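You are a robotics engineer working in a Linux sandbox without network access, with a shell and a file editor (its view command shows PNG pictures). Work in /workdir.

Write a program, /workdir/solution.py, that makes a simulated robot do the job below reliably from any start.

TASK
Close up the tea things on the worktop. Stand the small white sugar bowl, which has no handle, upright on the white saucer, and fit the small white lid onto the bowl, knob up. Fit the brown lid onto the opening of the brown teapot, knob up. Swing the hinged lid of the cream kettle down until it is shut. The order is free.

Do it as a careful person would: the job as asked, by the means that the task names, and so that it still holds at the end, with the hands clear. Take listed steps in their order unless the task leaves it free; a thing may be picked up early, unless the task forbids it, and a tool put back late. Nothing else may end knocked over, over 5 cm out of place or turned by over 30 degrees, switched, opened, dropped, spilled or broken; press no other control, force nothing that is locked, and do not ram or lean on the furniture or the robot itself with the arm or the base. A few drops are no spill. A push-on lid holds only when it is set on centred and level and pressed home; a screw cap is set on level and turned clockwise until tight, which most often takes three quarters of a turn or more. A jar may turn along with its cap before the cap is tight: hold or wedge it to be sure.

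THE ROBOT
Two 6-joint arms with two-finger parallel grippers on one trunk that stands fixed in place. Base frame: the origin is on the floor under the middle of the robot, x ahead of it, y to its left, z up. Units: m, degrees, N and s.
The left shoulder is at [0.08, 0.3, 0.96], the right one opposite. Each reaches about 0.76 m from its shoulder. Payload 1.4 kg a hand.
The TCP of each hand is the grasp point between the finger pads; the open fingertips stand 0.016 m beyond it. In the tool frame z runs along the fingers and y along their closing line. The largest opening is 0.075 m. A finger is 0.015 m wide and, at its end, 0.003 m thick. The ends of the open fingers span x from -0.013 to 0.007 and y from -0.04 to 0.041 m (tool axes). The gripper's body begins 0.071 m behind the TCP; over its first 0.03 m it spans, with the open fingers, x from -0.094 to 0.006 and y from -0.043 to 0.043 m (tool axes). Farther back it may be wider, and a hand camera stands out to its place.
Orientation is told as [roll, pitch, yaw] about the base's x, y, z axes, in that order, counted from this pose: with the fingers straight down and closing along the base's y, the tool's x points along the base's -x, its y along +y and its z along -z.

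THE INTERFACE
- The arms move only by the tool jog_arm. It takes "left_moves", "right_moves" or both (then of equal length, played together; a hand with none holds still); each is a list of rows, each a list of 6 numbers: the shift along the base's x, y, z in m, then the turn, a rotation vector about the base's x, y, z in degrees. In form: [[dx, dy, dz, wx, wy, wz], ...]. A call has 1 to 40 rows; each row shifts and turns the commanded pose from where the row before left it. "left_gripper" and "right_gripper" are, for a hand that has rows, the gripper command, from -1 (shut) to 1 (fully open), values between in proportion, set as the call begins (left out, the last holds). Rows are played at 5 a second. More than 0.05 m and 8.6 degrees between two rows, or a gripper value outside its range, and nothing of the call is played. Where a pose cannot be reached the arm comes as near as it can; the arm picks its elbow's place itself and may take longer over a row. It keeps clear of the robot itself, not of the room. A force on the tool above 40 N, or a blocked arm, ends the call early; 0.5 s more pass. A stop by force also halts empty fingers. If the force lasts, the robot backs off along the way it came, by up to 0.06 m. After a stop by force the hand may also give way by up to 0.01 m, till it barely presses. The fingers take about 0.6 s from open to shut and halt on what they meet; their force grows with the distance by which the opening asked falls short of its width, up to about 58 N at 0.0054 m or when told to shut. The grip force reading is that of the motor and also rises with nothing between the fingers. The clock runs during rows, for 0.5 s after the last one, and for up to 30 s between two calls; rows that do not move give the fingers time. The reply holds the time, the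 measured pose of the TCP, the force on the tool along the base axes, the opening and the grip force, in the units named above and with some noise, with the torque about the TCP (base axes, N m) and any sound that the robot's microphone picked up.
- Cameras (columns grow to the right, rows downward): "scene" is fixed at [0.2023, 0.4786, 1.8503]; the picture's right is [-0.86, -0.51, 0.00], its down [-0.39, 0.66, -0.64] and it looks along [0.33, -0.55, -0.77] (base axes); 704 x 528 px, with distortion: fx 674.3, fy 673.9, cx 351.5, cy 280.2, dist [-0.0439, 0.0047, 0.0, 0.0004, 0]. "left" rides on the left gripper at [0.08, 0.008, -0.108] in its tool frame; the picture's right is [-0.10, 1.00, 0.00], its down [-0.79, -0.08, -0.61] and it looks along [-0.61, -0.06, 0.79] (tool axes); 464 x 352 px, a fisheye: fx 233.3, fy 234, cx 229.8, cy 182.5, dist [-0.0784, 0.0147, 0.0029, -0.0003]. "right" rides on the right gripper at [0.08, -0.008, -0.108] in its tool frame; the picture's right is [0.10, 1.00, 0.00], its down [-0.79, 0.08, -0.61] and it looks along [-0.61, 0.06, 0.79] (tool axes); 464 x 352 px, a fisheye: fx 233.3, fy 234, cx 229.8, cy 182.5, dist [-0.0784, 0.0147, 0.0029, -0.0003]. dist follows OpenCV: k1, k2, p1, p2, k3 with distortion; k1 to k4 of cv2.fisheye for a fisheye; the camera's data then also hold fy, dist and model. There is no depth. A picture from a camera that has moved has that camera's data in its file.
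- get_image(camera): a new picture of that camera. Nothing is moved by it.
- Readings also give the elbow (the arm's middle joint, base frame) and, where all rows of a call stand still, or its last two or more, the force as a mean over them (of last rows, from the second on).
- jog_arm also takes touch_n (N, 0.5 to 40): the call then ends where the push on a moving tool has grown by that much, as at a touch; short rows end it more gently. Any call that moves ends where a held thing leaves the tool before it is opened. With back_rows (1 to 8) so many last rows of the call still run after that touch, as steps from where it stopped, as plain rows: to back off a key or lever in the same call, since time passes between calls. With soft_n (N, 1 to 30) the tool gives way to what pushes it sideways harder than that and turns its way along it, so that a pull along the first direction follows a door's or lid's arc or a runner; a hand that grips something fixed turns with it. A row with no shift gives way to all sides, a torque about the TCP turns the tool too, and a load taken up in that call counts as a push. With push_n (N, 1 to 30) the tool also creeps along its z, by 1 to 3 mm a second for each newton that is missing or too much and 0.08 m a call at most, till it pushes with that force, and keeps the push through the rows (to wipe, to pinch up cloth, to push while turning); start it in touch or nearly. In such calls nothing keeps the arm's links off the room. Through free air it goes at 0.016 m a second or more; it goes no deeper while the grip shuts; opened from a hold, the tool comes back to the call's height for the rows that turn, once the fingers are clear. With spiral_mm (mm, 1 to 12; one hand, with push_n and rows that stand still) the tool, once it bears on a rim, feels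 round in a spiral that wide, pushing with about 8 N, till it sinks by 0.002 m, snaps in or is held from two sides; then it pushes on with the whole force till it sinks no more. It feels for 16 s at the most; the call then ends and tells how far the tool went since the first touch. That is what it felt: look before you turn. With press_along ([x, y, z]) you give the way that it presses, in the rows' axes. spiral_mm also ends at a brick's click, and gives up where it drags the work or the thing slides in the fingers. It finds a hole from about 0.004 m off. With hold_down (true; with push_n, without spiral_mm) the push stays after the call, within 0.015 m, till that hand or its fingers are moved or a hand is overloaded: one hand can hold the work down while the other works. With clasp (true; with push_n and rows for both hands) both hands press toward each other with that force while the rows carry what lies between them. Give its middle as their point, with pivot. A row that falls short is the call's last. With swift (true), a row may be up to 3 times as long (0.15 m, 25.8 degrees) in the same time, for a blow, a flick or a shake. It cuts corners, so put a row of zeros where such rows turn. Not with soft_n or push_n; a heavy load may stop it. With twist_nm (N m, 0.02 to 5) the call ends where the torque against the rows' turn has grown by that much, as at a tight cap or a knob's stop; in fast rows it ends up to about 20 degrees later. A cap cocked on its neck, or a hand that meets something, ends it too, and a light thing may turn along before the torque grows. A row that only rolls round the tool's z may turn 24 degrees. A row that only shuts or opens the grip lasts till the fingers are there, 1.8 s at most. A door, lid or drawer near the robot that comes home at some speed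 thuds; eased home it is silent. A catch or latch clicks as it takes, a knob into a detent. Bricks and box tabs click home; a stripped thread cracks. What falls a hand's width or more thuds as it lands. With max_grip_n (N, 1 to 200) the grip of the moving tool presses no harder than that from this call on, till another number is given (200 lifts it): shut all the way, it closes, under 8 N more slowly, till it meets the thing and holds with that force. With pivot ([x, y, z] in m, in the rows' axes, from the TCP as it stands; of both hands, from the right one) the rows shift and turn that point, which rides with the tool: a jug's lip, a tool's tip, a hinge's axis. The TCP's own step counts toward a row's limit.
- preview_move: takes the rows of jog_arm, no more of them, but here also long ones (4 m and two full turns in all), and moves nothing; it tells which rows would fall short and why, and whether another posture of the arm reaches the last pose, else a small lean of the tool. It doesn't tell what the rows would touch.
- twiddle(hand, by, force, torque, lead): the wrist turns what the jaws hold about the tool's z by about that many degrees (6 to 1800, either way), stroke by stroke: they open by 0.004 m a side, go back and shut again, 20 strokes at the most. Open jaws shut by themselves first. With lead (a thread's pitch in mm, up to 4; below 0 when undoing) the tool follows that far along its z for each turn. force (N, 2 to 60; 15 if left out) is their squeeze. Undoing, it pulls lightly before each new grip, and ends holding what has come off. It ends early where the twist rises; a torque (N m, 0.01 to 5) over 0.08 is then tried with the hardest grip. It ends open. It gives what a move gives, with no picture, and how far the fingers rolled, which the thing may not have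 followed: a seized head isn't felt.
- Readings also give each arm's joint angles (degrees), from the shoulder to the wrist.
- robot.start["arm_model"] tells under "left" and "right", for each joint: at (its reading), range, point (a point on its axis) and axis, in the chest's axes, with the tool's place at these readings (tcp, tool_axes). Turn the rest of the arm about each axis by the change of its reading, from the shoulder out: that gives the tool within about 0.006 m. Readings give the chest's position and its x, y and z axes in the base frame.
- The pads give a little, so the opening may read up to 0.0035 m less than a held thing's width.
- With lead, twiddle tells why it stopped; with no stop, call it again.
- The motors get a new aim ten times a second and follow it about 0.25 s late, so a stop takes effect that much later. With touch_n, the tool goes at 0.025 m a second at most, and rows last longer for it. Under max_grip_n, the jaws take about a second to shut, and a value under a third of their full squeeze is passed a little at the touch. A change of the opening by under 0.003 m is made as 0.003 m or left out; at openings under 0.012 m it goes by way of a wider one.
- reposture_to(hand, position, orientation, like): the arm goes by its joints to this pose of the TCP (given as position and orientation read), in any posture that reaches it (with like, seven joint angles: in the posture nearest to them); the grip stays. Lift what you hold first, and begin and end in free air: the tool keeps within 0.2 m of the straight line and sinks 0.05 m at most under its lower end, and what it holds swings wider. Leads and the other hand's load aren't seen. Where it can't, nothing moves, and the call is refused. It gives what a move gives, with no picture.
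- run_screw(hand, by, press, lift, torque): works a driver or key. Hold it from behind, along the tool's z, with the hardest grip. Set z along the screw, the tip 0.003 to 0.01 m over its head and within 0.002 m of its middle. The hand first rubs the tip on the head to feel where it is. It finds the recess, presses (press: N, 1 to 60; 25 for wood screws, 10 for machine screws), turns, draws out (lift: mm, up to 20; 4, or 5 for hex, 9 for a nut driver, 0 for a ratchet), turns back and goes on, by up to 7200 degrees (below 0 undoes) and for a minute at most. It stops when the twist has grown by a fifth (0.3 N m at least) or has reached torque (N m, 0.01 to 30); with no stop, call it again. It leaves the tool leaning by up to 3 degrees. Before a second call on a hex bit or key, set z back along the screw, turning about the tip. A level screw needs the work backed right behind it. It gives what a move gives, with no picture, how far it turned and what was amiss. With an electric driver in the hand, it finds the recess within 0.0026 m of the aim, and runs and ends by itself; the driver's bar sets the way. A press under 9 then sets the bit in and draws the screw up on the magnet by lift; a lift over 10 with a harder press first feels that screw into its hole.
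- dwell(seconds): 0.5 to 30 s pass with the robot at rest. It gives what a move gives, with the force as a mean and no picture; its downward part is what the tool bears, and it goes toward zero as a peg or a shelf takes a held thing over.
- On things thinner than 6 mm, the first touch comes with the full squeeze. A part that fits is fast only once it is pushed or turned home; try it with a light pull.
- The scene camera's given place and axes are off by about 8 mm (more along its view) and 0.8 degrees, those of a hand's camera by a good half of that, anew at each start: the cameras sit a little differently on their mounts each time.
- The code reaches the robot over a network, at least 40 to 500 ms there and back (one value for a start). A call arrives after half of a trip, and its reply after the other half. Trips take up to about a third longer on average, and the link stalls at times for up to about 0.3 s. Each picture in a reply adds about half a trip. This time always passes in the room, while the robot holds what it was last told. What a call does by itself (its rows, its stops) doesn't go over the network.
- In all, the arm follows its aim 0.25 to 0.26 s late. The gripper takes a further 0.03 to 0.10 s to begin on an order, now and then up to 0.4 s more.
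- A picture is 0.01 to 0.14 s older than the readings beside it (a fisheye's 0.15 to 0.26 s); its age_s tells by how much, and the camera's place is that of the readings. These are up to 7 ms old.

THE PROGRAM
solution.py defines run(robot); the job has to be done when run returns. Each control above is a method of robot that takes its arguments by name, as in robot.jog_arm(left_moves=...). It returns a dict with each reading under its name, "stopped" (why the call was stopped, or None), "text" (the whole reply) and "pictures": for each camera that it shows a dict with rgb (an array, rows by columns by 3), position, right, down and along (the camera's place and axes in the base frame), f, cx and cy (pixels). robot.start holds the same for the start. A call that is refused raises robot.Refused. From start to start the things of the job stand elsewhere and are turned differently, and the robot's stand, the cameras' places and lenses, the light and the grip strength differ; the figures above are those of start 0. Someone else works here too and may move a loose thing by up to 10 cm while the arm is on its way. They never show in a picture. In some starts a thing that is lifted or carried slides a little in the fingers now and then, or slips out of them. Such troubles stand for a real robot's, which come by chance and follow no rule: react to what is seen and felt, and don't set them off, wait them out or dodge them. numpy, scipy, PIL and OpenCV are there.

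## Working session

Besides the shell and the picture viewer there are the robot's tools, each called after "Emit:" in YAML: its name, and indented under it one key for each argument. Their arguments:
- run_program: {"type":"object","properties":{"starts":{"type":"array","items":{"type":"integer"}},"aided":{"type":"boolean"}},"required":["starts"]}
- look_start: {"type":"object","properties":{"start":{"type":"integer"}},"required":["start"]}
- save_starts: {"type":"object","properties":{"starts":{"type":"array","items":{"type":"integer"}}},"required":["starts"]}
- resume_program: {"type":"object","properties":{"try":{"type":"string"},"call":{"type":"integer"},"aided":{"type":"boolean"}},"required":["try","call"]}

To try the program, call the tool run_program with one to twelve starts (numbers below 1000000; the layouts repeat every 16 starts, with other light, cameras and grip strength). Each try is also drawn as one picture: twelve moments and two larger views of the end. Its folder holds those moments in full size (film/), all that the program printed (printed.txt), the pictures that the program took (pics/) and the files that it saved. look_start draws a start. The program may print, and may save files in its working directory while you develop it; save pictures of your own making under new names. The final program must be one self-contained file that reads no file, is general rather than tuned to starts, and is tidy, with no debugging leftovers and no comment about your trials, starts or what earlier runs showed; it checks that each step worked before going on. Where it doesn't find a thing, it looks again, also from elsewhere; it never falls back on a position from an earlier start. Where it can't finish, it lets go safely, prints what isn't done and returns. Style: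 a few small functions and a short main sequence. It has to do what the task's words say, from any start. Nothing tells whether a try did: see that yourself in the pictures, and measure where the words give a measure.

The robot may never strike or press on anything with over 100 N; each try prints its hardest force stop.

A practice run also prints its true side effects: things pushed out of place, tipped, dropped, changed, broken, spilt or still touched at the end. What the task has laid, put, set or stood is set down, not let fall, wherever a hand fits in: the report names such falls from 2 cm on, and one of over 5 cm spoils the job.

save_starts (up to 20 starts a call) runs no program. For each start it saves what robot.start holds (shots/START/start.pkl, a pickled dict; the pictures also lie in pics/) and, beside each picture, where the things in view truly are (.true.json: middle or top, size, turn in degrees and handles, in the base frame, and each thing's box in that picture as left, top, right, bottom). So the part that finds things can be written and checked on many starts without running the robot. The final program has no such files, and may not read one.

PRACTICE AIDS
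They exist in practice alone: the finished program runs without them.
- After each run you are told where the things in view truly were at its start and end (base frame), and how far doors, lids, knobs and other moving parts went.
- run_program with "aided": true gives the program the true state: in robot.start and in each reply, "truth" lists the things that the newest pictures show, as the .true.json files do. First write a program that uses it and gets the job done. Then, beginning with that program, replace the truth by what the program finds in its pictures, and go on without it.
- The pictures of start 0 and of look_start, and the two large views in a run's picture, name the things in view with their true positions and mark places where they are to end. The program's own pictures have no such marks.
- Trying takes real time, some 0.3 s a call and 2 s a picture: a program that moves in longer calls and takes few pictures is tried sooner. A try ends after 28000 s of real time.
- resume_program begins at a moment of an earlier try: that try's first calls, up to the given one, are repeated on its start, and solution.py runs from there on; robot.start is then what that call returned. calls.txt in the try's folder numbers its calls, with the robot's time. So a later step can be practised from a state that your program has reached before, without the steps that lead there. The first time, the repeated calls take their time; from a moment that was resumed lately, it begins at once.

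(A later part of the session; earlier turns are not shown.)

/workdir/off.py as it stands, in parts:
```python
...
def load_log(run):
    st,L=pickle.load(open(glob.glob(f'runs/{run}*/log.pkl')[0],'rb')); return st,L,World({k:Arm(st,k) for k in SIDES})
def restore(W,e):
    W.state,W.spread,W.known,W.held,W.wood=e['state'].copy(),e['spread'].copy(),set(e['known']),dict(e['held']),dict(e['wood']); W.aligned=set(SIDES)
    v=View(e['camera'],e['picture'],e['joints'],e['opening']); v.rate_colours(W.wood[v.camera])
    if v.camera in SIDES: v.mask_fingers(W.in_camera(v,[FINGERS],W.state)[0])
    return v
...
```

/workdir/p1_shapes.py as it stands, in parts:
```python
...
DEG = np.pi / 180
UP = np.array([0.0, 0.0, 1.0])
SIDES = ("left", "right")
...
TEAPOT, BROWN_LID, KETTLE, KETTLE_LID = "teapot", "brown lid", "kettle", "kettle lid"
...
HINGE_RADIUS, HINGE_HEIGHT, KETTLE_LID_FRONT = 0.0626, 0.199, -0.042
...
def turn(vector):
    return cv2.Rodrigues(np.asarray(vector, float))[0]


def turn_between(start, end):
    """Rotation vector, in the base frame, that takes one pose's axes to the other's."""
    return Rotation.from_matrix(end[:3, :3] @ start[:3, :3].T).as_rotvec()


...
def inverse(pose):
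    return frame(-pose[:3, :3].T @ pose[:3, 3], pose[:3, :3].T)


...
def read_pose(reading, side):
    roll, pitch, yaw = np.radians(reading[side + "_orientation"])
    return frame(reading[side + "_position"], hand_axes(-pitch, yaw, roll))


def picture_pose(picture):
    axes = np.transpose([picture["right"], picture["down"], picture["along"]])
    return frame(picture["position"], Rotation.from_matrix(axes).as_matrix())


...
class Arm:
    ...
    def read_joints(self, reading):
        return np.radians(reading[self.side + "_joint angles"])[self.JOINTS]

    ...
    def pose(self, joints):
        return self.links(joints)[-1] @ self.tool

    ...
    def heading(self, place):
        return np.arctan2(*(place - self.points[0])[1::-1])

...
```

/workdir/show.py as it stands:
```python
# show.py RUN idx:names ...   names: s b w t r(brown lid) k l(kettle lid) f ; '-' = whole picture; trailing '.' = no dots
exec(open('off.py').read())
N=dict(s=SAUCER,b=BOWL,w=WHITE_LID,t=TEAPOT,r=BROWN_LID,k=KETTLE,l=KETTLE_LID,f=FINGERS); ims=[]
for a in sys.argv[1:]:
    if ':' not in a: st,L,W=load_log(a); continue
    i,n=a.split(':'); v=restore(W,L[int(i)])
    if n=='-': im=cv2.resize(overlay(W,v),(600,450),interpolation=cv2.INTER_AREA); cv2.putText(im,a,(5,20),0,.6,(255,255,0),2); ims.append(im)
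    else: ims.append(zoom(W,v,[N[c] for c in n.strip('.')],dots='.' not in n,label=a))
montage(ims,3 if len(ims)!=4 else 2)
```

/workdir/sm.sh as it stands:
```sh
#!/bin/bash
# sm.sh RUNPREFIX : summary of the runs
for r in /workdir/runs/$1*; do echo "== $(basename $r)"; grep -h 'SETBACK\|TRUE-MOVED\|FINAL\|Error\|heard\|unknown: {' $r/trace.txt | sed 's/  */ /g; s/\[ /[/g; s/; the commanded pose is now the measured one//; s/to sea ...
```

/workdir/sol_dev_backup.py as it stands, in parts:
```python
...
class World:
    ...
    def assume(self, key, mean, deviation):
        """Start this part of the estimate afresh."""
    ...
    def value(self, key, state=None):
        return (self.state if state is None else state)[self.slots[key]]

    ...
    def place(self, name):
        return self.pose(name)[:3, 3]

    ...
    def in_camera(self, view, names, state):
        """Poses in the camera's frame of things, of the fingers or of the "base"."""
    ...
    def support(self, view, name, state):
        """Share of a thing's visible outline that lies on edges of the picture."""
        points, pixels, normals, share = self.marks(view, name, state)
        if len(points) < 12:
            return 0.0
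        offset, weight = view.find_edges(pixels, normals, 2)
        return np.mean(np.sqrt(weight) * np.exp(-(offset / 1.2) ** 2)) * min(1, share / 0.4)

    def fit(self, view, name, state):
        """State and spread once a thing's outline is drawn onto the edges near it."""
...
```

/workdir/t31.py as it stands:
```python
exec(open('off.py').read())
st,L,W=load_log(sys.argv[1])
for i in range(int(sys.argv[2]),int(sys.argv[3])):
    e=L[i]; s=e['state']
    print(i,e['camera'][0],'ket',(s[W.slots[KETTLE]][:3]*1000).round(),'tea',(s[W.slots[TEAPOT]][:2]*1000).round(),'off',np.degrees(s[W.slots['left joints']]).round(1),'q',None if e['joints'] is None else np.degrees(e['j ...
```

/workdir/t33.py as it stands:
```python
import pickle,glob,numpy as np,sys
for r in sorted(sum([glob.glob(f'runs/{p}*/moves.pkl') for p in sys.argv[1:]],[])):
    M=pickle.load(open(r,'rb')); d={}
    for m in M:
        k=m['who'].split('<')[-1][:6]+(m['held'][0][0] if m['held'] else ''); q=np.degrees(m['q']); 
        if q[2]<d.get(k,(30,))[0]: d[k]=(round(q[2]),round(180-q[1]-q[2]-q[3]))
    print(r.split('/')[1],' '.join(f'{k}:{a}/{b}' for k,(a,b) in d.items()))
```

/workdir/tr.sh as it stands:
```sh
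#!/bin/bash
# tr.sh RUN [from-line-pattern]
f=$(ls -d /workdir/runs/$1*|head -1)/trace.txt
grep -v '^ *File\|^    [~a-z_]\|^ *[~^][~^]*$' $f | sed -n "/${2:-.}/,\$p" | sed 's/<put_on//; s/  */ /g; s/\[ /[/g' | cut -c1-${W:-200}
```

Emit:
run_program:
  starts: [25,31,20,16,21,28]
  aided: true

```text
start 25: the program ran to its end; ended at 502 s after 300 calls; force stops 0; side effects: none; picture: runs/026_start25/film.png
truly, at the start (base frame, m): sugar bowl middle [0.557, 0.001, 0.942], turned -88.0 degrees; saucer middle [0.402, -0.112, 0.919], turned -11.0 degrees; sugar bowl lid middle [0.43, 0.02, 0.928], turned 90.0 degrees; teapot lid middle [0.413, -0.332, 0.93], turned 119.0 degrees; teapot middle [0.633, -0.236, 0.969], turned 109.0 degrees; kettle lid middle [0.699, 0.053, 1.166], turned to 81.8 degrees (shut 0.0, open 82.0); top pantry counter drawer middle [0.575, -0.169, 0.778], slid to 0.0 (shut 0.0, open 0.475); mug middle [0.85, -0.232, 0.957], turned 90.0 degrees; kettle middle [0.7, 0.031, 1.008], turned 90.0 degrees; sponge middle [0.478, 0.14, 0.926]; second pantry counter drawer middle [0.575, -0.169, 0.634], slid to 0.0 (shut 0.0, open 0.475)
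truly, at the end (base frame, m): sugar bowl middle [0.4, -0.112, 0.947], turned -97.0 degrees; saucer middle [0.402, -0.112, 0.919], turned -11.0 degrees; sugar bowl lid middle [0.401, -0.112, 0.991], turned 78.0 degrees; teapot lid middle [0.635, -0.233, 1.039], turned 130.0 degrees; teapot middle [0.633, -0.236, 0.969], turned 109.0 degrees; kettle lid middle [0.697, 0.004, 1.109], turned to -0.0 degrees (shut 0.0, open 82.0); sponge middle [0.478, 0.14, 0.926]
truly, parts that move: kettle lid turns from 0 (shut) to 82 (open) degrees: 81.8 at the start, -0 to 81.8 on the way, -0 at the end; top pantry counter drawer slides from 0 (shut) to 475 (open) mm: 0 at the start, 0 to 0 on the way, 0 at the end; second pantry counter drawer slides from 0 (shut) to 475 (open) mm: 0 at the start, 0 to 0 on the way, 0 at the end; kettle switch turns from 0 (shut) to 14 (open) degrees: 0 at the start, 0 to 0 on the way, 0 at the end
All done.
pics 120 cpu 36

start 31: the program ran to its end; ended at 421 s after 193 calls; force stops 0; side effects: none; picture: runs/026_start31/film.png
truly, at the start (base frame, m): sugar bowl middle [0.55, 0.08, 0.942], turned 90.0 degrees; saucer middle [0.4, -0.086, 0.919], turned 5.0 degrees; sugar bowl lid middle [0.446, 0.067, 0.928], turned -4.0 degrees; teapot lid middle [0.371, -0.291, 0.93], turned -41.0 degrees; teapot middle [0.646, -0.153, 0.969], turned -161.0 degrees; kettle lid middle [0.699, 0.103, 1.166], turned to 81.8 degrees (shut 0.0, open 82.0); top pantry counter drawer middle [0.575, -0.119, 0.778], slid to 0.0 (shut 0.0, open 0.475); mug middle [0.85, -0.182, 0.957], turned 90.0 degrees; sponge middle [0.478, 0.19, 0.926]; kettle middle [0.7, 0.081, 1.008], turned 90.0 degrees; second pantry counter drawer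 middle [0.575, -0.119, 0.634], slid to 0.0 (shut 0.0, open 0.475)
truly, at the end (base frame, m): sugar bowl middle [0.399, -0.087, 0.947], turned 80.0 degrees; saucer middle [0.4, -0.086, 0.919], turned 5.0 degrees; sugar bowl lid middle [0.398, -0.088, 0.991], turned -22.0 degrees; teapot lid middle [0.642, -0.156, 1.039], turned -33.0 degrees; teapot middle [0.646, -0.153, 0.969], turned -161.0 degrees; kettle lid middle [0.704, 0.052, 1.109], turned to -0.0 degrees (shut 0.0, open 82.0); sponge middle [0.478, 0.19, 0.926]
truly, parts that move: kettle lid turns from 0 (shut) to 82 (open) degrees: 81.8 at the start, -0 to 81.8 on the way, -0 at the end; top pantry counter drawer slides from 0 (shut) to 475 (open) mm: 0 at the start, 0 to 0 on the way, 0 at the end; second pantry counter drawer slides from 0 (shut) to 475 (open) mm: 0 at the start, 0 to 0 on the way, 0 at the end; kettle switch turns from 0 (shut) to 14 (open) degrees: 0 at the start, 0 to 0 on the way, 0 at the end
All done.
pics 78 cpu 33

start 20: the program ran to its end; ended at 469 s after 279 calls; force stops 0; side effects: none; picture: runs/026_start20/film.png
truly, at the start (base frame, m): sugar bowl middle [0.56, 0.038, 0.942], turned -84.0 degrees; saucer middle [0.394, -0.146, 0.919], turned -150.0 degrees; sugar bowl lid middle [0.365, 0.173, 0.928], turned 99.0 degrees; teapot lid middle [0.449, -0.37, 0.93], turned -126.0 degrees; teapot middle [0.686, -0.235, 0.969], turned 75.0 degrees; kettle lid middle [0.699, 0.103, 1.166], turned to 81.8 degrees (shut 0.0, open 82.0); sponge middle [0.478, 0.19, 0.926]; top pantry counter drawer middle [0.575, -0.119, 0.778], slid to 0.0 (shut 0.0, open 0.475); mug middle [0.85, -0.182, 0.957], turned 90.0 degrees; kettle middle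 [0.7, 0.081, 1.008], turned 90.0 degrees; second pantry counter drawer middle [0.575, -0.119, 0.634], slid to 0.0 (shut 0.0, open 0.475)
truly, at the end (base frame, m): sugar bowl middle [0.392, -0.146, 0.947], turned -96.0 degrees; saucer middle [0.394, -0.146, 0.919], turned -150.0 degrees; sugar bowl lid middle [0.392, -0.146, 0.991], turned 68.0 degrees; teapot lid middle [0.69, -0.232, 1.039], turned -109.0 degrees; teapot middle [0.686, -0.235, 0.969], turned 75.0 degrees; kettle lid middle [0.699, 0.053, 1.109], turned to -0.0 degrees (shut 0.0, open 82.0); sponge middle [0.478, 0.19, 0.926]
truly, parts that move: kettle lid turns from 0 (shut) to 82 (open) degrees: 81.8 at the start, -0 to 81.8 on the way, -0 at the end; top pantry counter drawer slides from 0 (shut) to 475 (open) mm: 0 at the start, 0 to 0 on the way, 0 at the end; second pantry counter drawer slides from 0 (shut) to 475 (open) mm: 0 at the start, 0 to 0 on the way, 0 at the end; kettle switch turns from 0 (shut) to 14 (open) degrees: 0 at the start, 0 to 0 on the way, 0 at the end
All done.
pics 116 cpu 35

start 16: the program ran to its end; ended at 563 s after 236 calls; force stops 0; side effects: none; picture: runs/026_start16/film.png
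truly, at the start (base frame, m): sugar bowl middle [0.6, 0.063, 0.942], turned -93.0 degrees; saucer middle [0.439, -0.069, 0.919], turned -172.0 degrees; sugar bowl lid middle [0.467, 0.079, 0.928], turned 0.0 degrees; teapot lid middle [0.441, -0.226, 0.93], turned 0.0 degrees; teapot middle [0.62, -0.154, 0.969], turned 90.0 degrees; kettle lid middle [0.749, 0.103, 1.166], turned to 81.8 degrees (shut 0.0, open 82.0); sponge middle [0.528, 0.19, 0.926]; top pantry counter drawer middle [0.625, -0.119, 0.778], slid to 0.0 (shut 0.0, open 0.475); second pantry counter drawer middle [0.625, -0.119, 0.634], slid to 0.0 (shut 0.0, open 0.475)
truly, at the end (base frame, m): sugar bowl middle [0.438, -0.068, 0.947], turned -103.0 degrees; saucer middle [0.439, -0.069, 0.919], turned -172.0 degrees; sugar bowl lid middle [0.437, -0.068, 0.991], turned -17.0 degrees; teapot lid middle [0.62, -0.151, 1.039], turned 2.0 degrees; teapot middle [0.62, -0.153, 0.969], turned 91.0 degrees; kettle lid middle [0.752, 0.053, 1.109], turned to -0.0 degrees (shut 0.0, open 82.0)
truly, parts that move: kettle lid turns from 0 (shut) to 82 (open) degrees: 81.8 at the start, 0 to 81.8 on the way, -0 at the end; top pantry counter drawer slides from 0 (shut) to 475 (open) mm: 0 at the start, 0 to 0 on the way, 0 at the end; second pantry counter drawer slides from 0 (shut) to 475 (open) mm: 0 at the start, 0 to 0 on the way, 0 at the end; kettle switch turns from 0 (shut) to 14 (open) degrees: 0 at the start, 0 to 0 on the way, 0 at the end
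Setback in put_on: stopped in row 7 (left hand): the held thing left the tool; the commanded pose is now the measured one
All done.
pics 94 cpu 42

start 21: the program ran to its end; ended at 416 s after 208 calls; force stops 0; side effects: none; picture: runs/026_start21/film.png
truly, at the start (base frame, m): sugar bowl middle [0.55, -0.02, 0.942], turned 90.0 degrees; saucer middle [0.405, -0.185, 0.919], turned 12.0 degrees; sugar bowl lid middle [0.43, -0.03, 0.928], turned 90.0 degrees; teapot lid middle [0.429, -0.471, 0.93], turned 132.0 degrees; teapot middle [0.657, -0.306, 0.969], turned 139.0 degrees; kettle lid middle [0.699, 0.003, 1.166], turned to 81.8 degrees (shut 0.0, open 82.0); sponge middle [0.478, 0.09, 0.926]
truly, at the end (base frame, m): sugar bowl middle [0.405, -0.185, 0.947], turned 73.0 degrees; saucer middle [0.405, -0.185, 0.919], turned 12.0 degrees; sugar bowl lid middle [0.406, -0.185, 0.991], turned 72.0 degrees; teapot lid middle [0.656, -0.303, 1.039], turned 157.0 degrees; teapot middle [0.657, -0.306, 0.969], turned 140.0 degrees; kettle lid middle [0.698, -0.047, 1.109], turned to -0.0 degrees (shut 0.0, open 82.0); top pantry counter drawer middle [0.575, -0.219, 0.778], slid to 0.0 (shut 0.0, open 0.475)
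truly, parts that move: kettle lid turns from 0 (shut) to 82 (open) degrees: 81.8 at the start, 0 to 81.8 on the way, -0 at the end; top pantry counter drawer slides from 0 (shut) to 475 (open) mm: 0 at the start, 0 to 0 on the way, 0 at the end; kettle switch turns from 0 (shut) to 14 (open) degrees: 0 at the start, 0 to 0 on the way, 0 at the end; second pantry counter drawer slides from 0 (shut) to 475 (open) mm: 0 at the start, 0 to 0 on the way, 0 at the end
All done.
pics 82 cpu 33

start 28: the program ran to its end; ended at 543 s after 239 calls; force stops 0; side effects: none; picture: runs/026_start28/film.png
truly, at the start (base frame, m): sugar bowl middle [0.55, 0.08, 0.942], turned 90.0 degrees; saucer middle [0.397, -0.087, 0.919], turned -111.0 degrees; sugar bowl lid middle [0.379, 0.124, 0.928], turned 84.0 degrees; teapot lid middle [0.37, -0.292, 0.93], turned -69.0 degrees; teapot middle [0.653, -0.269, 0.969], turned -173.0 degrees; kettle lid middle [0.699, 0.103, 1.166], turned to 81.8 degrees (shut 0.0, open 82.0); top pantry counter drawer middle [0.575, -0.119, 0.778], slid to 0.0 (shut 0.0, open 0.475); sponge middle [0.478, 0.19, 0.926]; mug middle [0.85, -0.182, 0.957], turned 90.0 degrees; kettle middle [0.7, 0.081, 1.008], turned 90.0 degrees; second pantry counter drawer middle [0.575, -0.119, 0.634], slid to 0.0 (shut 0.0, open 0.475)
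truly, at the end (base frame, m): sugar bowl middle [0.398, -0.088, 0.947], turned 73.0 degrees; saucer middle [0.397, -0.087, 0.919], turned -111.0 degrees; sugar bowl lid middle [0.398, -0.089, 0.991], turned 62.0 degrees; teapot lid middle [0.65, -0.268, 1.039], turned -76.0 degrees; teapot middle [0.653, -0.269, 0.969], turned -173.0 degrees; kettle lid middle [0.698, 0.054, 1.109], turned to -0.0 degrees (shut 0.0, open 82.0); sponge middle [0.478, 0.19, 0.926]
truly, parts that move: kettle lid turns from 0 (shut) to 82 (open) degrees: 81.8 at the start, 0 to 81.8 on the way, -0 at the end; top pantry counter drawer slides from 0 (shut) to 475 (open) mm: 0 at the start, 0 to 0 on the way, 0 at the end; second pantry counter drawer slides from 0 (shut) to 475 (open) mm: 0 at the start, 0 to 0 on the way, 0 at the end; kettle switch turns from 0 (shut) to 14 (open) degrees: 0 at the start, 0 to 0 on the way, 0 at the end
Setback in put_on: stopped in row 14 (right hand): the held thing left the tool; the commanded pose is now the measured one
Setback in put_on: stopped in row 6 (left hand): the held thing left the tool; the commanded pose is now the measured one
All done.
pics 94 cpu 43
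```

```bash
cd /workdir; ./sm.sh 026 | grep -v FINAL; for r in runs/026*; do echo $r $(grep -c ' view<' $r/trace.txt) creepwaits, $(grep -c SAGGED $r/trace.txt) sagged, $(grep -c 'travel<set_down' $r/trace.txt) retries; done; python t33.py 026; W=170 ./tr.sh 026_start16 "held brown" | grep -v ' view<' | sed -n 1,32p
```

```text
== 026_start16
#56 t143 l press_down<latch_kettle_lid p [754 44 1120] o [168 -82 172] w22.5 heard: click
!! SETBACK stopped in row 7 (left hand): the held thing left the tool travel<carry
== 026_start20
#64 t121 l press_down<latch_kettle_lid p [689 39 1134] o [-14 -80 -7] w22.8 heard: click
 TRUE-MOVED sugar bowl [0.56, 0.038, 0.942] -> [0.508, 0.07, 0.942] tilt 0
== 026_start21
#55 t135 l press_down<latch_kettle_lid p [705 -57 1099] o [162 -84 170] w22.6 stopped in row 17 (left hand): the arm was blocked heard: click stopped 
== 026_start25
#79 t151 l press_down<latch_kettle_lid p [681 -4 1150] o [32 -86 -60] w22.6 heard: click
== 026_start28
#41 t126 l press_down<latch_kettle_lid p [686 42 1149] o [27 -82 -50] w22.7 heard: click
!! SETBACK stopped in row 14 (right hand): the held thing left the tool travel<carry
!! SETBACK stopped in row 6 (left hand): the held thing left the tool travel<carry
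== 026_start31
#53 t132 l press_down<latch_kettle_lid p [720 38 1120] o [-28 -82 6] w20.7 heard: click
runs/026_start16 13 creepwaits, 0 sagged, 0 retries
runs/026_start20 45 creepwaits, 0 sagged, 0 retries
runs/026_start21 11 creepwaits, 0 sagged, 0 retries
runs/026_start25 69 creepwaits, 0 sagged, 0 retries
runs/026_start28 0 creepwaits, 0 sagged, 0 retries
runs/026_start31 1 creepwaits, 0 sagged, 0 retries
026_start16 
026_start20 
026_start21 
026_start25 carryb:30/48 lower_b:29/46
026_start28 
026_start31 latch_:21/81 carrys:30/30
 held brown lid to seat [-178.2 -72.6 -109.9] tilt [-5.9 -2.1] TRUE [-179 -75 -108] 0 inhand [-1.4 -0.6 -1.8] [0.8 -6.1]
#85 t221 r travel<carry p [439 -223 1110] o [-3 -49 14] w18.3 
 look19 r sau+94,98 sug+60,74>75 whi+89,86 tea+55,79 bro+48,56>69 ket+45,72>74 kl+66,83 miss [-0.5 -0. 1.7] c0.8 
 held brown lid to seat [-181.6 -73.3 38.2] tilt [5.9 2.8] TRUE [-178 -73 39] 6 inhand [-1.2 -0.2 -0.7] [-1.1 0.5]
#87 t228 r travel<carry p [616 -148 1121] o [0 -57 14] w18.3 
 look20 r sug+66,79 tea+67,66>69 bro+64,90 ket+44,77 kl+58,90 miss [-0.9 -4.8 10.1] c0.9 
 held brown lid to seat [4. -1.4 45.3] tilt [-1.6 -0.9] TRUE [3 0 46] 1 inhand [-0.7 -0.3 -0.5] [-0.2 -0.3]
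 look21 r sug+68,80 tea+66,69>70 bro+62,90 ket+45,77 kl+62,92 miss [-1.2 -5. 10. ] c0.9 
 held brown lid to seat [4.2 -1.4 45.2] tilt [-1.6 -0.9] TRUE [3 0 46] 1 inhand [-0.6 -0.3 -0.5] [-0.2 -0.4]
#90 t233 r nudge<lower_onto_seat p [613 -144 1090] o [0 -53 15] w18.3 
 look22 r sug+63,73>73 tea+52,60>61 bro+68,87 ket+39,73>69 kl+48,86 miss [-0.1 2.1 -13.7] c0.7 
 held brown lid to seat [-1.4 2.3 14. ] tilt [2.2 0.1] TRUE [-1 4 15] 2 inhand [-0.7 -0.2 -0.7] [-0.2 -0.1]
#92 t237 r nudge<lower_onto_seat p [612 -146 1096] o [-2 -54 16] w18.3 
 look23 r sug+64,74>74 tea+54,66>66 bro+65,87 ket+39,74>74 kl+50,88 miss [-0.7 1.8 -8.6] c1.0 
 held brown lid to seat [-1.4 1.8 19.3] tilt [1. 0.4] TRUE [-1 3 20] 1 inhand [-0.7 -0.2 -0.6] [-0.3 -0.2]
#94 t240 r nudge<lower_onto_seat p [613 -147 1095] o [-2 -55 16] w18.3 
 look24 r sug+63,75 tea+55,67>67 bro+64,87 ket+39,74>75 kl+52,85 miss [-0.4 1.8 1.7] c1.1 
 held brown lid to seat [0.1 1.7 17.7] tilt [-0.3 0.1] TRUE [-1 4 19] 0 inhand [-0.5 -0.3 -0.7] [-0.3 -0.4]
#96 t243 r nudge<lower_onto_seat p [613 -147 1094] o [-2 -55 16] w18.3 
 look25 r sug+63,80 tea+55,67>68 bro+62,87 ket+39,75 kl+54,86 miss [0.1 1.5 1.6] c1.1 
 held brown lid to seat [0.4 1.7 17.7] tilt [-0.2 -0. ] TRUE [0 3 19] 0 inhand [-0.6 -0.3 -0.7] [-0.2 -0.2]
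#98 t246 r nudge<lower_onto_seat p [613 -148 1094] o [-2 -55 16] w18.3 
 look26 r sug+64,79 tea+54,66>68 bro+64,88 ket+39,79 kl+47,85 miss [0.1 1. 0.7] c0.7 
 held brown lid to seat [0.4 1.1 16.7] tilt [-0.1 0.1] TRUE [-1 3 18] 0 inhand [-0.5 -0.3 -0.7] [-0.3 -0.2]
#100 t251 r nudge<lower_onto_seat p [614 -149 1077] o [-2 -56 16] w18.3 
 look27 r sug+60,77 tea+47,53>52 bro+43,75 ket+36,76 kl+40,86 miss [1.2 -0.8 2.9] c0.9 
 held brown lid to seat [1. -1. 0.4] tilt [0.6 0.1] TRUE [1 0 2] 0 inhand [-0.4 -0.3 -0.2] [-0.1 1. ]
#102 t254 r grip<let_go p [614 -150 1077] o [-1 -56 15] w38.4 
#103 t256 r travel<let_go p [587 -156 1087] o [-1 -54 16] w38.4 
 look28 r sug+63,81 tea+50,57>56 bro+45,71>83 ket+40,81 kl+32,56 miss [-0.2 0.9 -10. ] c0.6 
#105 t260 r travel<let_go p [566 -162 1104] o [-1 -54 16] w38.4 
 look29 r sug+63,76 tea+53,55>60 bro+51,82 ket+43,70>71 kl+46,73 miss [1.7 0.2 -2.1] c0.7 
```

```bash
cd /workdir && for r in 026_start25 026_start20; do grep -o '^   look[0-9]* [lr]\| c[0-9.]* ' runs/$r/trace.txt | tr -d ' \n' | sed 's/look[0-9]*/ /g'; echo; done; cat > t36.py <<'E'
exec(open('off.py').read())
st,L,W=load_log('026_start25')
for s in SIDES:
    arm=W.arms[s]; D=[]
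    for e in L:
        if e['camera']==s:
            P=picture_pose(e['picture'])@inverse(arm.mount); F=arm.pose(e['joints']); D.append(np.r_[(P-F)[:3,3]*1000,F[:3,:3].T@(P-F)[:3,3]*1000,turn_between(F,P)/DEG])
    print(s,np.mean(D,0),np.std(D,0)); print('  start',(read_pose(st,s)-arm.pose(arm.read_joints(st)))[:3,3]*1000, st['pictures'][s]['position'],st[s+'_position'],st['pictures'][s]['right'])
E
python t36.py; W=150 ./tr.sh 026_start31 "latch_kettle" | sed -n 1,28p
```

```text
 lc1.2 rc0.4 lc2.0 rc0.8 lc1.9 lc2.0 lc2.2 lc2.3 lc2.3 lc2.4 lc2.3 lc1.6 rc0.4 rc0.4 rc0.4 rc0.7 rc0.5 rc0.6 rc0.4 rc0.4 rc0.6 rc0.6 rc0.6 rc0.3 rc0.3 rc0.4 rc0.3 rc0.5 rc0.9 rc0.4 lc1.2 rc0.6 lc1.4 lc1.5 lc1.7 lc1.2 lc1.8 lc1.3 lc1.4 lc1.5 lc1.5 lc1.6 lc1.5 lc2.0 lc1.6 lc1.8 lc1.4 lc1.5 lc1.2 rc0.7 rc0.4 rc0.6 rc0.9 rc0.8 rc0.9 rc0.9 rc1.0 rc0.9 rc0.8 rc0.6 rc0.7 rc0.8 rc0.5 rc0.8 rc0.6 rc0.5 rc0.9 lc1.3 rc0.3
 lc1.1 rc0.4 lc1.4 lc1.4 lc1.5 lc1.9 lc1.8 lc1.7 lc1.7 lc0.5 rc0.6 rc0.4 rc0.8 rc0.5 rc0.7 rc0.9 rc0.9 rc0.7 rc0.7 rc0.6 rc0.6 rc0.4 rc0.6 rc0.7 rc0.7 rc0.7 rc0.5 rc0.5 rc0.5 rc0.5 rc0.7 rc0.8 lc0.6 rc0.8 lc0.9 lc0.9 lc1.3 lc1.3 lc1.3 lc1.3 lc1.3 lc0.9 lc0.9 lc1.1 lc0.9 lc1.2 lc1.5 lc1.6 lc1.4 lc1.4 lc1.3 lc1.3 lc1.2 lc1.0 lc1.1 lc0.9 rc0.3 lc1.0 lc1.0 lc1.1 lc0.9 lc1.1 lc1.3 lc1.3 lc1.1 lc1.4 lc1.4 lc1.0 lc1.1 lc1.2 lc1.5 lc1.1 lc1.4 lc1.4 lc1.6 lc1.3 lc1.0 rc0.4
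left [-1.55  0.42 -0.19  1.04 -0.54 -1.13 -0.12  0.05 -0.07] [0.31 0.23 0.57 0.37 0.25 0.51 0.04 0.07 0.06]
  start [-0.37 -0.2  -0.18] [0.16 0.47 1.14] [0.2366, 0.4636, 1.035] [0.1  1.   0.01]
right [-0.11 -0.45 -0.32  0.5  -0.35  0.09 -0.02  0.    0.02] [0.24 0.47 0.32 0.24 0.4  0.34 0.06 0.05 0.04]
  start [-0.05  0.06 -0.31] [ 0.37 -0.31  1.09] [0.4928, -0.2997, 1.0347] [-0.09  0.99 -0.05]
#19 t58 l grip<latch_kettle_lid p [603 44 1118] o [-6 -60 -18] w49.7 
#20 t61 l travel<latch_kettle_lid p [632 75 1142] o [-19 -79 -1] w49.7 
 look5 l tea+46,81 ket+29,42>0 kl+75,85 klid [89.2 2.4] [2.9] miss [1.3 -0.5 -0.2] c1.1 
#22 t66 l nudge<latch_kettle_lid p [664 63 1142] o [-22 -80 1] w49.7 
 look6 l tea+30,50>49 ket+26,43>0 kl+67,74 klid [88.6 2.4] [2.9] miss [-3.5 2.6 10.9] c1.2 
#24 t69 l nudge<latch_kettle_lid p [668 61 1134] o [-18 -79 -3] w49.7 
 look7 l tea+34,63>63 ket+29,48>0 kl+65,68 klid [88. 2.5] [2.9] miss [0.2 1.3 2.5] c0.9 
#26 t73 l nudge<latch_kettle_lid p [689 53 1122] o [-17 -79 -3] w49.7 
 look8 l tea+33,65>64 ket+29,43>67 kl+52,85 klid [87.2 2.6] [2.9] miss [0.7 0.5 -0.7] c0.9 
#28 t78 l nudge<latch_kettle_lid p [706 46 1115] o [-17 -78 -4] w49.7 
 look9 l tea+33,60>61 ket+26,33>71 kl+32,73 klid [86.5 2.6] [2.9] miss [0.4 -1.6 -2.4] c1.0 
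#30 t82 l nudge<latch_kettle_lid p [713 43 1113] o [-17 -78 -4] w49.7 
 look10 l tea+34,51>68 ket+24,39>65 kl-22,41 klid [86.6 2.6] [2.9] miss [2.6 -0.5 -5.2] c1.1 
#32 t84 l nudge<latch_kettle_lid p [717 40 1113] o [-22 -80 1] w49.7 
 look11 l tea+30,55>57 ket+28,42>60 kl-22,39 klid [86.6 2.6] [2.9] miss [0.7 -0.7 -4.9] c1.2 
#34 t87 l nudge<latch_kettle_lid p [719 40 1113] o [-22 -80 2] w49.7 
 look12 l tea+31,52>54 ket+29,67>0 kl-22,33 klid [86.6 2.6] [2.9] miss [1. -0.4 -5.3] c0.6 
#36 t90 l nudge<latch_kettle_lid p [714 40 1140] o [-36 -83 15] w49.7 
#38 t92 l view<latch_kettle_lid p [715 40 1135] o [-34 -83 13] w49.7 
 look13 l ket-26,36>0 kl+40,48 klid [86.6 2.6] [2.9] miss [-3.9 1.9 13.4] c1.0 
#40 t95 l nudge<latch_kettle_lid p [720 38 1112] o [-24 -80 3] w49.7 
 look14 l tea+31,58>57 ket-29,34>46 kl-21,26 klid [86.6 2.7] [2.8] miss [2.1 -2.3 -7. ] c0.5 
#42 t98 l nudge<latch_kettle_lid p [720 38 1114] o [-24 -80 3] w49.7 
 look15 l tea+30,57>56 ket+28,39>62 kl-18,0 klid [86.6 2.7] [2.9] miss [2.3 -1.7 -5.5] c1.0 
#44 t100 l nudge<latch_kettle_lid p [716 41 1132] o [-30 -82 10] w49.7 
 look16 l ket-28,19>0 kl+36,49 klid [86.5 2.6] [2.9] miss [-3.7 2.7 10.2] c1.2 
#46 t103 l nudge<latch_kettle_lid p [717 40 1124] o [-29 -82 8] w49.7 
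 look17 l tea-3,0 ket-25,24>0 kl-30,40 klid [86.5 2.6] [2.9] miss [-1.9 1.3 1.8] c1.0 
```

```bash
cd /workdir && python t31.py 026_start31 1 19; python show.py 026_start31 5:- 7:- 8:- 9:- 10:- 12:-
```

```text
1 l ket [701.  57. 910.] tea [ 646. -147.] off [ 0.6 -3.8  1.4 -2.6  0.2 -2.7] q [ 20 -11  89  70  90   0] [[0.7, 0.112, 1.109]]
2 r ket [706.  54. 910.] tea [ 652. -151.] off [ 1.  -2.9  0.8 -3.   0.4 -2.2] q [ 13 -13  91  70  90   0] [[0.7, 0.112, 1.109]]
3 l ket [709.  52. 910.] tea [ 654. -153.] off [ 0.6 -1.9  0.5 -3.3 -0.1 -3.4] q [18 28 33 68 90  2] [[0.7, 0.112, 1.109]]
4 l ket [712.  50. 910.] tea [ 656. -154.] off [ 0.5 -1.6  0.4 -3.6 -0.4 -3.6] q [16 34 34 51 90  3] [[0.7, 0.112, 1.109]]
5 l ket [714.  50. 910.] tea [ 658. -155.] off [ 0.5 -1.8  1.  -4.3 -0.2 -3.5] q [21 26 71  4 90  4] [[0.7, 0.111, 1.109]]
6 l ket [716.  49. 910.] tea [ 659. -155.] off [ 0.5 -1.5  0.9 -4.6 -0.1 -3.4] q [21 35 59  5 90  4] [[0.7, 0.111, 1.109]]
7 l ket [717.  49. 910.] tea [ 661. -156.] off [ 0.4 -1.4  0.8 -4.8 -0.1 -3.5] q [21 36 56  7 90  3] [[0.7, 0.111, 1.109]]
8 l ket [719.  48. 910.] tea [ 662. -156.] off [ 0.5 -1.2  0.7 -5.  -0.1 -3.6] q [21 44 47 10 90  3] [[0.7, 0.111, 1.109]]
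9 l ket [723.  44. 910.] tea [ 663. -156.] off [ 0.6 -0.8  0.4 -4.9 -0.2 -3.7] q [21 52 33 16 90  3] [[0.7, 0.111, 1.109]]
10 l ket [729.  41. 910.] tea [ 677. -174.] off [ 0.6 -0.8  0.5 -4.8 -0.1 -3.8] q [21 57 23 20 90  4] [[0.7, 0.111, 1.109]]
11 l ket [730.  40. 910.] tea [ 677. -176.] off [ 0.6 -0.8  0.5 -4.8 -0.2 -3.8] q [21 57 25 17 90  4] [[0.7, 0.111, 1.109]]
12 l ket [731.  40. 910.] tea [ 678. -176.] off [ 0.7 -0.7  0.4 -4.8 -0.2 -3.9] q [21 59 22 18 90  4] [[0.7, 0.111, 1.109]]
13 l ket [730.  40. 910.] tea [ 678. -177.] off [ 0.6 -0.6  0.5 -4.7 -0.1 -3.8] q [21 54 30 12 90  4] [[0.7, 0.112, 1.109]]
14 l ket [730.  40. 910.] tea [ 678. -176.] off [ 0.7 -0.7  0.5 -4.7 -0.2 -3.7] q [21 59 21 18 90  4] [[0.7, 0.112, 1.109]]
15 l ket [732.  39. 910.] tea [ 678. -177.] off [ 0.7 -0.8  0.5 -4.7 -0.2 -3.8] q [21 59 22 18 90  4] [[0.7, 0.112, 1.109]]
16 l ket [731.  39. 910.] tea [ 678. -177.] off [ 0.6 -0.6  0.6 -4.7 -0.1 -3.8] q [21 55 28 14 90  4] [[0.7, 0.112, 1.109]]
17 l ket [731.  39. 910.] tea [ 678. -177.] off [ 0.6 -0.6  0.6 -4.7 -0.1 -3.8] q [22 55 30 13 90  4] [[0.7, 0.112, 1.109]]
18 s ket [723.  47. 910.] tea [ 662. -156.] off [ 0.6 -0.6  0.5 -4.6 -0.2 -3.8] q None [[0.703, 0.11, 1.109]]
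```

View /workdir/v/a.png

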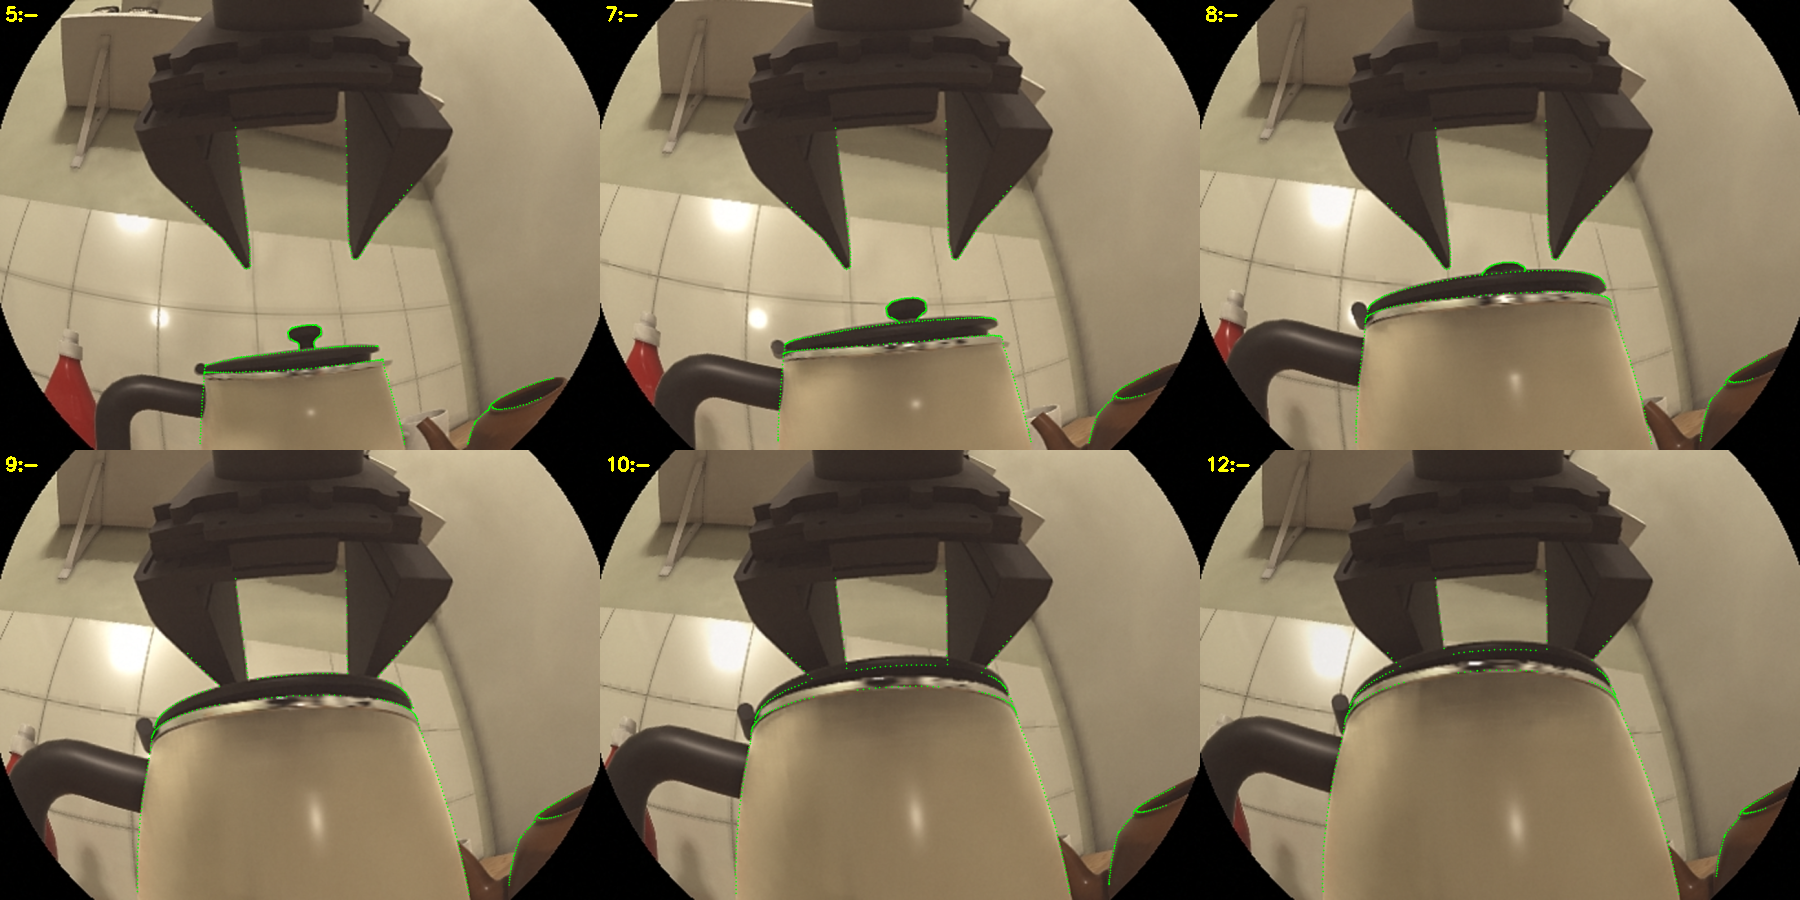

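```bash
cd /workdir && cat > t37.py <<'E'
exec(open('off.py').read())
for run in sys.argv[1:]:
    st,L,W=load_log(run); print(run)
    for i,e in enumerate(L):
        if not e['who'].startswith(('latch','tip')) or i>11: continue
        v=restore(W,e); arm=W.arms['left']; read=v.pose.copy(); K=W.place(KETTLE).copy(); klid=W.value(KETTLE_LID).copy()
        C=inverse(W.in_camera(v,['base'],W.state)[0]); mount=W.value('left').copy(); v.pose=C; v.camera='scene'; W.known={KETTLE,KETTLE_LID}
        W.assume(KETTLE,[*K,0,0],1e-4); W.assume(KETTLE_LID,klid,.2*DEG); W.assume('scene',np.zeros(6),[.004]*3+[1*DEG]*3)
        for k in range(3):
            for n in (KETTLE_LID,KETTLE):
                W.state,W.spread=W.fit(v,n,W.state)
            if k<2: W.assume('scene',W.value('scene'),[.004]*3+[1*DEG]*3)
        C2=inverse(W.in_camera(v,['base'],W.state)[0]); h=turn(-arm.heading(K)*UP)
        print(i,e['who'][:3],[round(W.support(v,n,W.state),2) for n in (KETTLE,KETTLE_LID)],'cam-kettle',(h@(C2[:3,3]-K)*1000).round(1),'free-filter',(h@(C2-C)[:3,3]*1000).round(1),(h@turn_between(C,C2)/DEG).round(1),'read-free',(h@(read[:3,3]-(C2[:3,3]-K)-[*[t for t in e['truth'] if t['name']=='kettle lid'][0]['pivot'][:2],.91]+[0,HINGE_RADIUS,0])*1000).round(),(h@turn_between(C2,read)/DEG).round(1))
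    print('  mount',mount[:3]*1000,mount[3:]/DEG)
E
OMP_NUM_THREADS=1 python t37.py 026_start31 026_start28 026_start20 026_start16; python show.py 026_start31 7:kl 8:kl 026_start28 6:kl 7:kl
```

```text
026_start31
3 tip [np.float64(0.72), np.float64(0.86)] cam-kettle [-335.3   23.2  285.9] free-filter [ 0.9  2.2 -0.7] [-0.  -0.1 -0.4] read-free [  3.   1. -17.] [-2.9  4.7  3.1]
4 tip [np.float64(0.73), np.float64(0.88)] cam-kettle [-266.3   40.1  256.9] free-filter [-0.6 -0.   0.3] [0.  0.1 0. ] read-free [  7.   3. -19.] [-3.6  4.2  2.4]
5 lat [np.float64(0.54), np.float64(0.88)] cam-kettle [-207.    -3.4  189.4] free-filter [-1.8 -1.7 -1.1] [-0.  -0.4  0.5] read-free [ 14.   7. -19.] [-3.5  5.   0.5]
6 lat [np.float64(0.45), np.float64(0.82)] cam-kettle [-171.    -3.3  185.5] free-filter [-0.9 -1.9 -1.5] [-0.  -0.6  0.8] read-free [ 14.   8. -19.] [-3.5  5.2  0.1]
7 lat [np.float64(0.46), np.float64(0.78)] cam-kettle [-167.3   -2.7  179.3] free-filter [-0.4 -2.3 -1.8] [-0.1 -0.7  0.9] read-free [ 13.   7. -18.] [-3.5  5.5 -0. ]
8 lat [np.float64(0.65), np.float64(0.87)] cam-kettle [-145.8   -2.1  168.5] free-filter [-0.1 -1.3 -0.7] [-0.1 -0.4  0.6] read-free [ 14.   6. -18.] [-3.6  5.2  0.4]
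9 lat [np.float64(0.71), np.float64(0.75)] cam-kettle [-131.4   -1.7  160.8] free-filter [ 0.2 -0.6  0.1] [ 0.  -0.   0.4] read-free [ 18.   5. -17.] [-3.8  4.6  0.9]
10 lat [np.float64(0.43), np.float64(0.53)] cam-kettle [-133.8    0.5  163.7] free-filter [-2.9  1.7  5.1] [1.6 3.6 0. ] read-free [ 27.   2. -21.] [-5.4  0.9  1.4]
11 lat [np.float64(0.41), np.float64(0.45)] cam-kettle [-123.    -1.4  154.9] free-filter [ 3.3  0.6 -0.2] [ 0.8 -1.7  0.4] read-free [ 23.   3. -16.] [-4.7  6.2  0.7]
  mount [-1.16  9.36 -1.22] [0.1  0.04 0.16]
026_start28
5 tip [np.float64(0.73), np.float64(0.83)] cam-kettle [-341.2   21.1  280.2] free-filter [-1.6  2.5 -2.1] [ 0.1 -0.4 -0.5] read-free [ 5. -3. 10.] [ 2.4 -2.4 -0.8]
6 tip [np.float64(0.71), np.float64(0.82)] cam-kettle [-264.5   38.7  258. ] free-filter [-0.5  0.8 -1.4] [-0.2 -0.4 -0.1] read-free [ 2.  1. 11.] [ 3.  -2.3 -0.4]
7 lat [np.float64(0.56), np.float64(0.69)] cam-kettle [-203.5    2.5  196.4] free-filter [-1.2 -0.1  1.3] [-0.4  0.5  0.1] read-free [ 1.  3. 12.] [ 3.1 -3.7  0.2]
8 lat [np.float64(0.48), np.float64(0.66)] cam-kettle [-167.7    5.8  196.2] free-filter [-1.2  2.3  1.5] [-0.5  0.7 -0.7] read-free [-0. -0. 11.] [ 3.2 -3.9  1.1]
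9 lat [np.float64(0.49), np.float64(0.86)] cam-kettle [-165.7    2.9  184.8] free-filter [-0.4 -0.6 -0.5] [-0.1 -0.2  0.3] read-free [-1.  1. 14.] [ 2.9 -3.  -0.1]
10 lat [np.float64(0.58), np.float64(0.9)] cam-kettle [-142.6    0.6  172.7] free-filter [ 0.1 -2.5 -0.2] [-0.1 -0.1  1. ] read-free [-2.  2. 13.] [ 2.9 -3.1 -0.9]
11 lat [np.float64(0.62), np.float64(0.75)] cam-kettle [-124.1    2.   163. ] free-filter [-0.1 -0.2  0.8] [0.2 0.5 0. ] read-free [-2. -0. 12.] [ 2.5 -3.8 -0. ]
  mount [ 1.22 -3.33 -1.93] [ 0.4 -0.  -0.2]
026_start20
3 tip [np.float64(0.71), np.float64(0.87)] cam-kettle [-352.9   29.   287.5] free-filter [-2.3  2.9 -3. ] [ 0.1 -0.6 -0.5] read-free [ 17. -17.  -2.] [-2.4  0.4  3.8]
4 tip [np.float64(0.7), np.float64(0.86)] cam-kettle [-278.5   48.8  253.4] free-filter [-1.1  1.5 -1.4] [ 0.  -0.4 -0.3] read-free [ 17. -14.  -0.] [-2.9 -0.   3.3]
5 lat [np.float64(0.63), np.float64(0.85)] cam-kettle [-218.     6.4  194.4] free-filter [-2.1  0.2  0.7] [-0.2  0.3  0.1] read-free [ 16. -13.   4.] [-3.4 -0.6  2. ]
6 lat [np.float64(0.51), np.float64(0.87)] cam-kettle [-179.1    8.4  191. ] free-filter [-1.2 -0.2 -0.3] [-0.1 -0.1  0.2] read-free [ 15. -14.   6.] [-3.7 -0.2  1.7]
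7 lat [np.float64(0.53), np.float64(0.85)] cam-kettle [-177.4    8.   185.6] free-filter [-1.2 -0.5 -0.4] [-0.1 -0.1  0.3] read-free [ 15. -14.   5.] [-3.5 -0.1  1.6]
8 lat [np.float64(0.59), np.float64(0.87)] cam-kettle [-154.6    6.4  171. ] free-filter [-0.3 -1.6 -0.7] [-0.2 -0.3  0.7] read-free [ 14. -14.   6.] [-3.4  0.   1.3]
9 lat [np.float64(0.65), np.float64(0.78)] cam-kettle [-137.1    7.1  161.7] free-filter [ 0.1 -0.3  0.4] [0.1 0.2 0.1] read-free [ 13. -16.   5.] [-3.7 -0.5  1.8]
  mount [  5.04   1.69 -15.53] [ 0.06 -0.06 -0.01]
026_start16
3 tip [np.float64(0.72), np.float64(0.81)] cam-kettle [-338.3   27.8  261.5] free-filter [-4.4  3.8 -6.7] [ 0.2 -1.3 -0.7] read-free [ 6.  0. -5.] [0.8 3.4 0.5]
4 tip [np.float64(0.72), np.float64(0.84)] cam-kettle [-259.3   49.8  231.5] free-filter [-1.8  2.2 -3.4] [ 0.2 -0.9 -0.5] read-free [ 6.  1. -7.] [0.6 3.1 0.7]
5 lat [np.float64(0.52), np.float64(0.97)] cam-kettle [-182.6    2.2  140. ] free-filter [-2.6  0.6  1.1] [-0.1  0.8 -0.2] read-free [ 11.   6. -12.] [1.2 1.2 1. ]
6 lat [np.float64(0.5), np.float64(0.94)] cam-kettle [-139.9    2.6  136.4] free-filter [-0.7  1.  -0.2] [ 0.1  0.1 -0.3] read-free [  9.   5. -11.] [1.  1.9 1.2]
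7 lat [np.float64(0.5), np.float64(0.5)] cam-kettle [-117.1    2.5  132. ] free-filter [-0.6  0.4  0.1] [-0.  -0.  -0.2] read-free [  8.   6. -11.] [1.1 1.9 1. ]
8 lat [np.float64(0.49), np.float64(0.27)] cam-kettle [-101.8    2.3  128.1] free-filter [-2.3  0.5 -1.9] [ 0.4 -0.1 -0.2] read-free [ 9.  6. -9.] [0.6 2.  1. ]
  mount [2.22 3.93 0.77] [ 0.02  0.07 -0.1 ]
```

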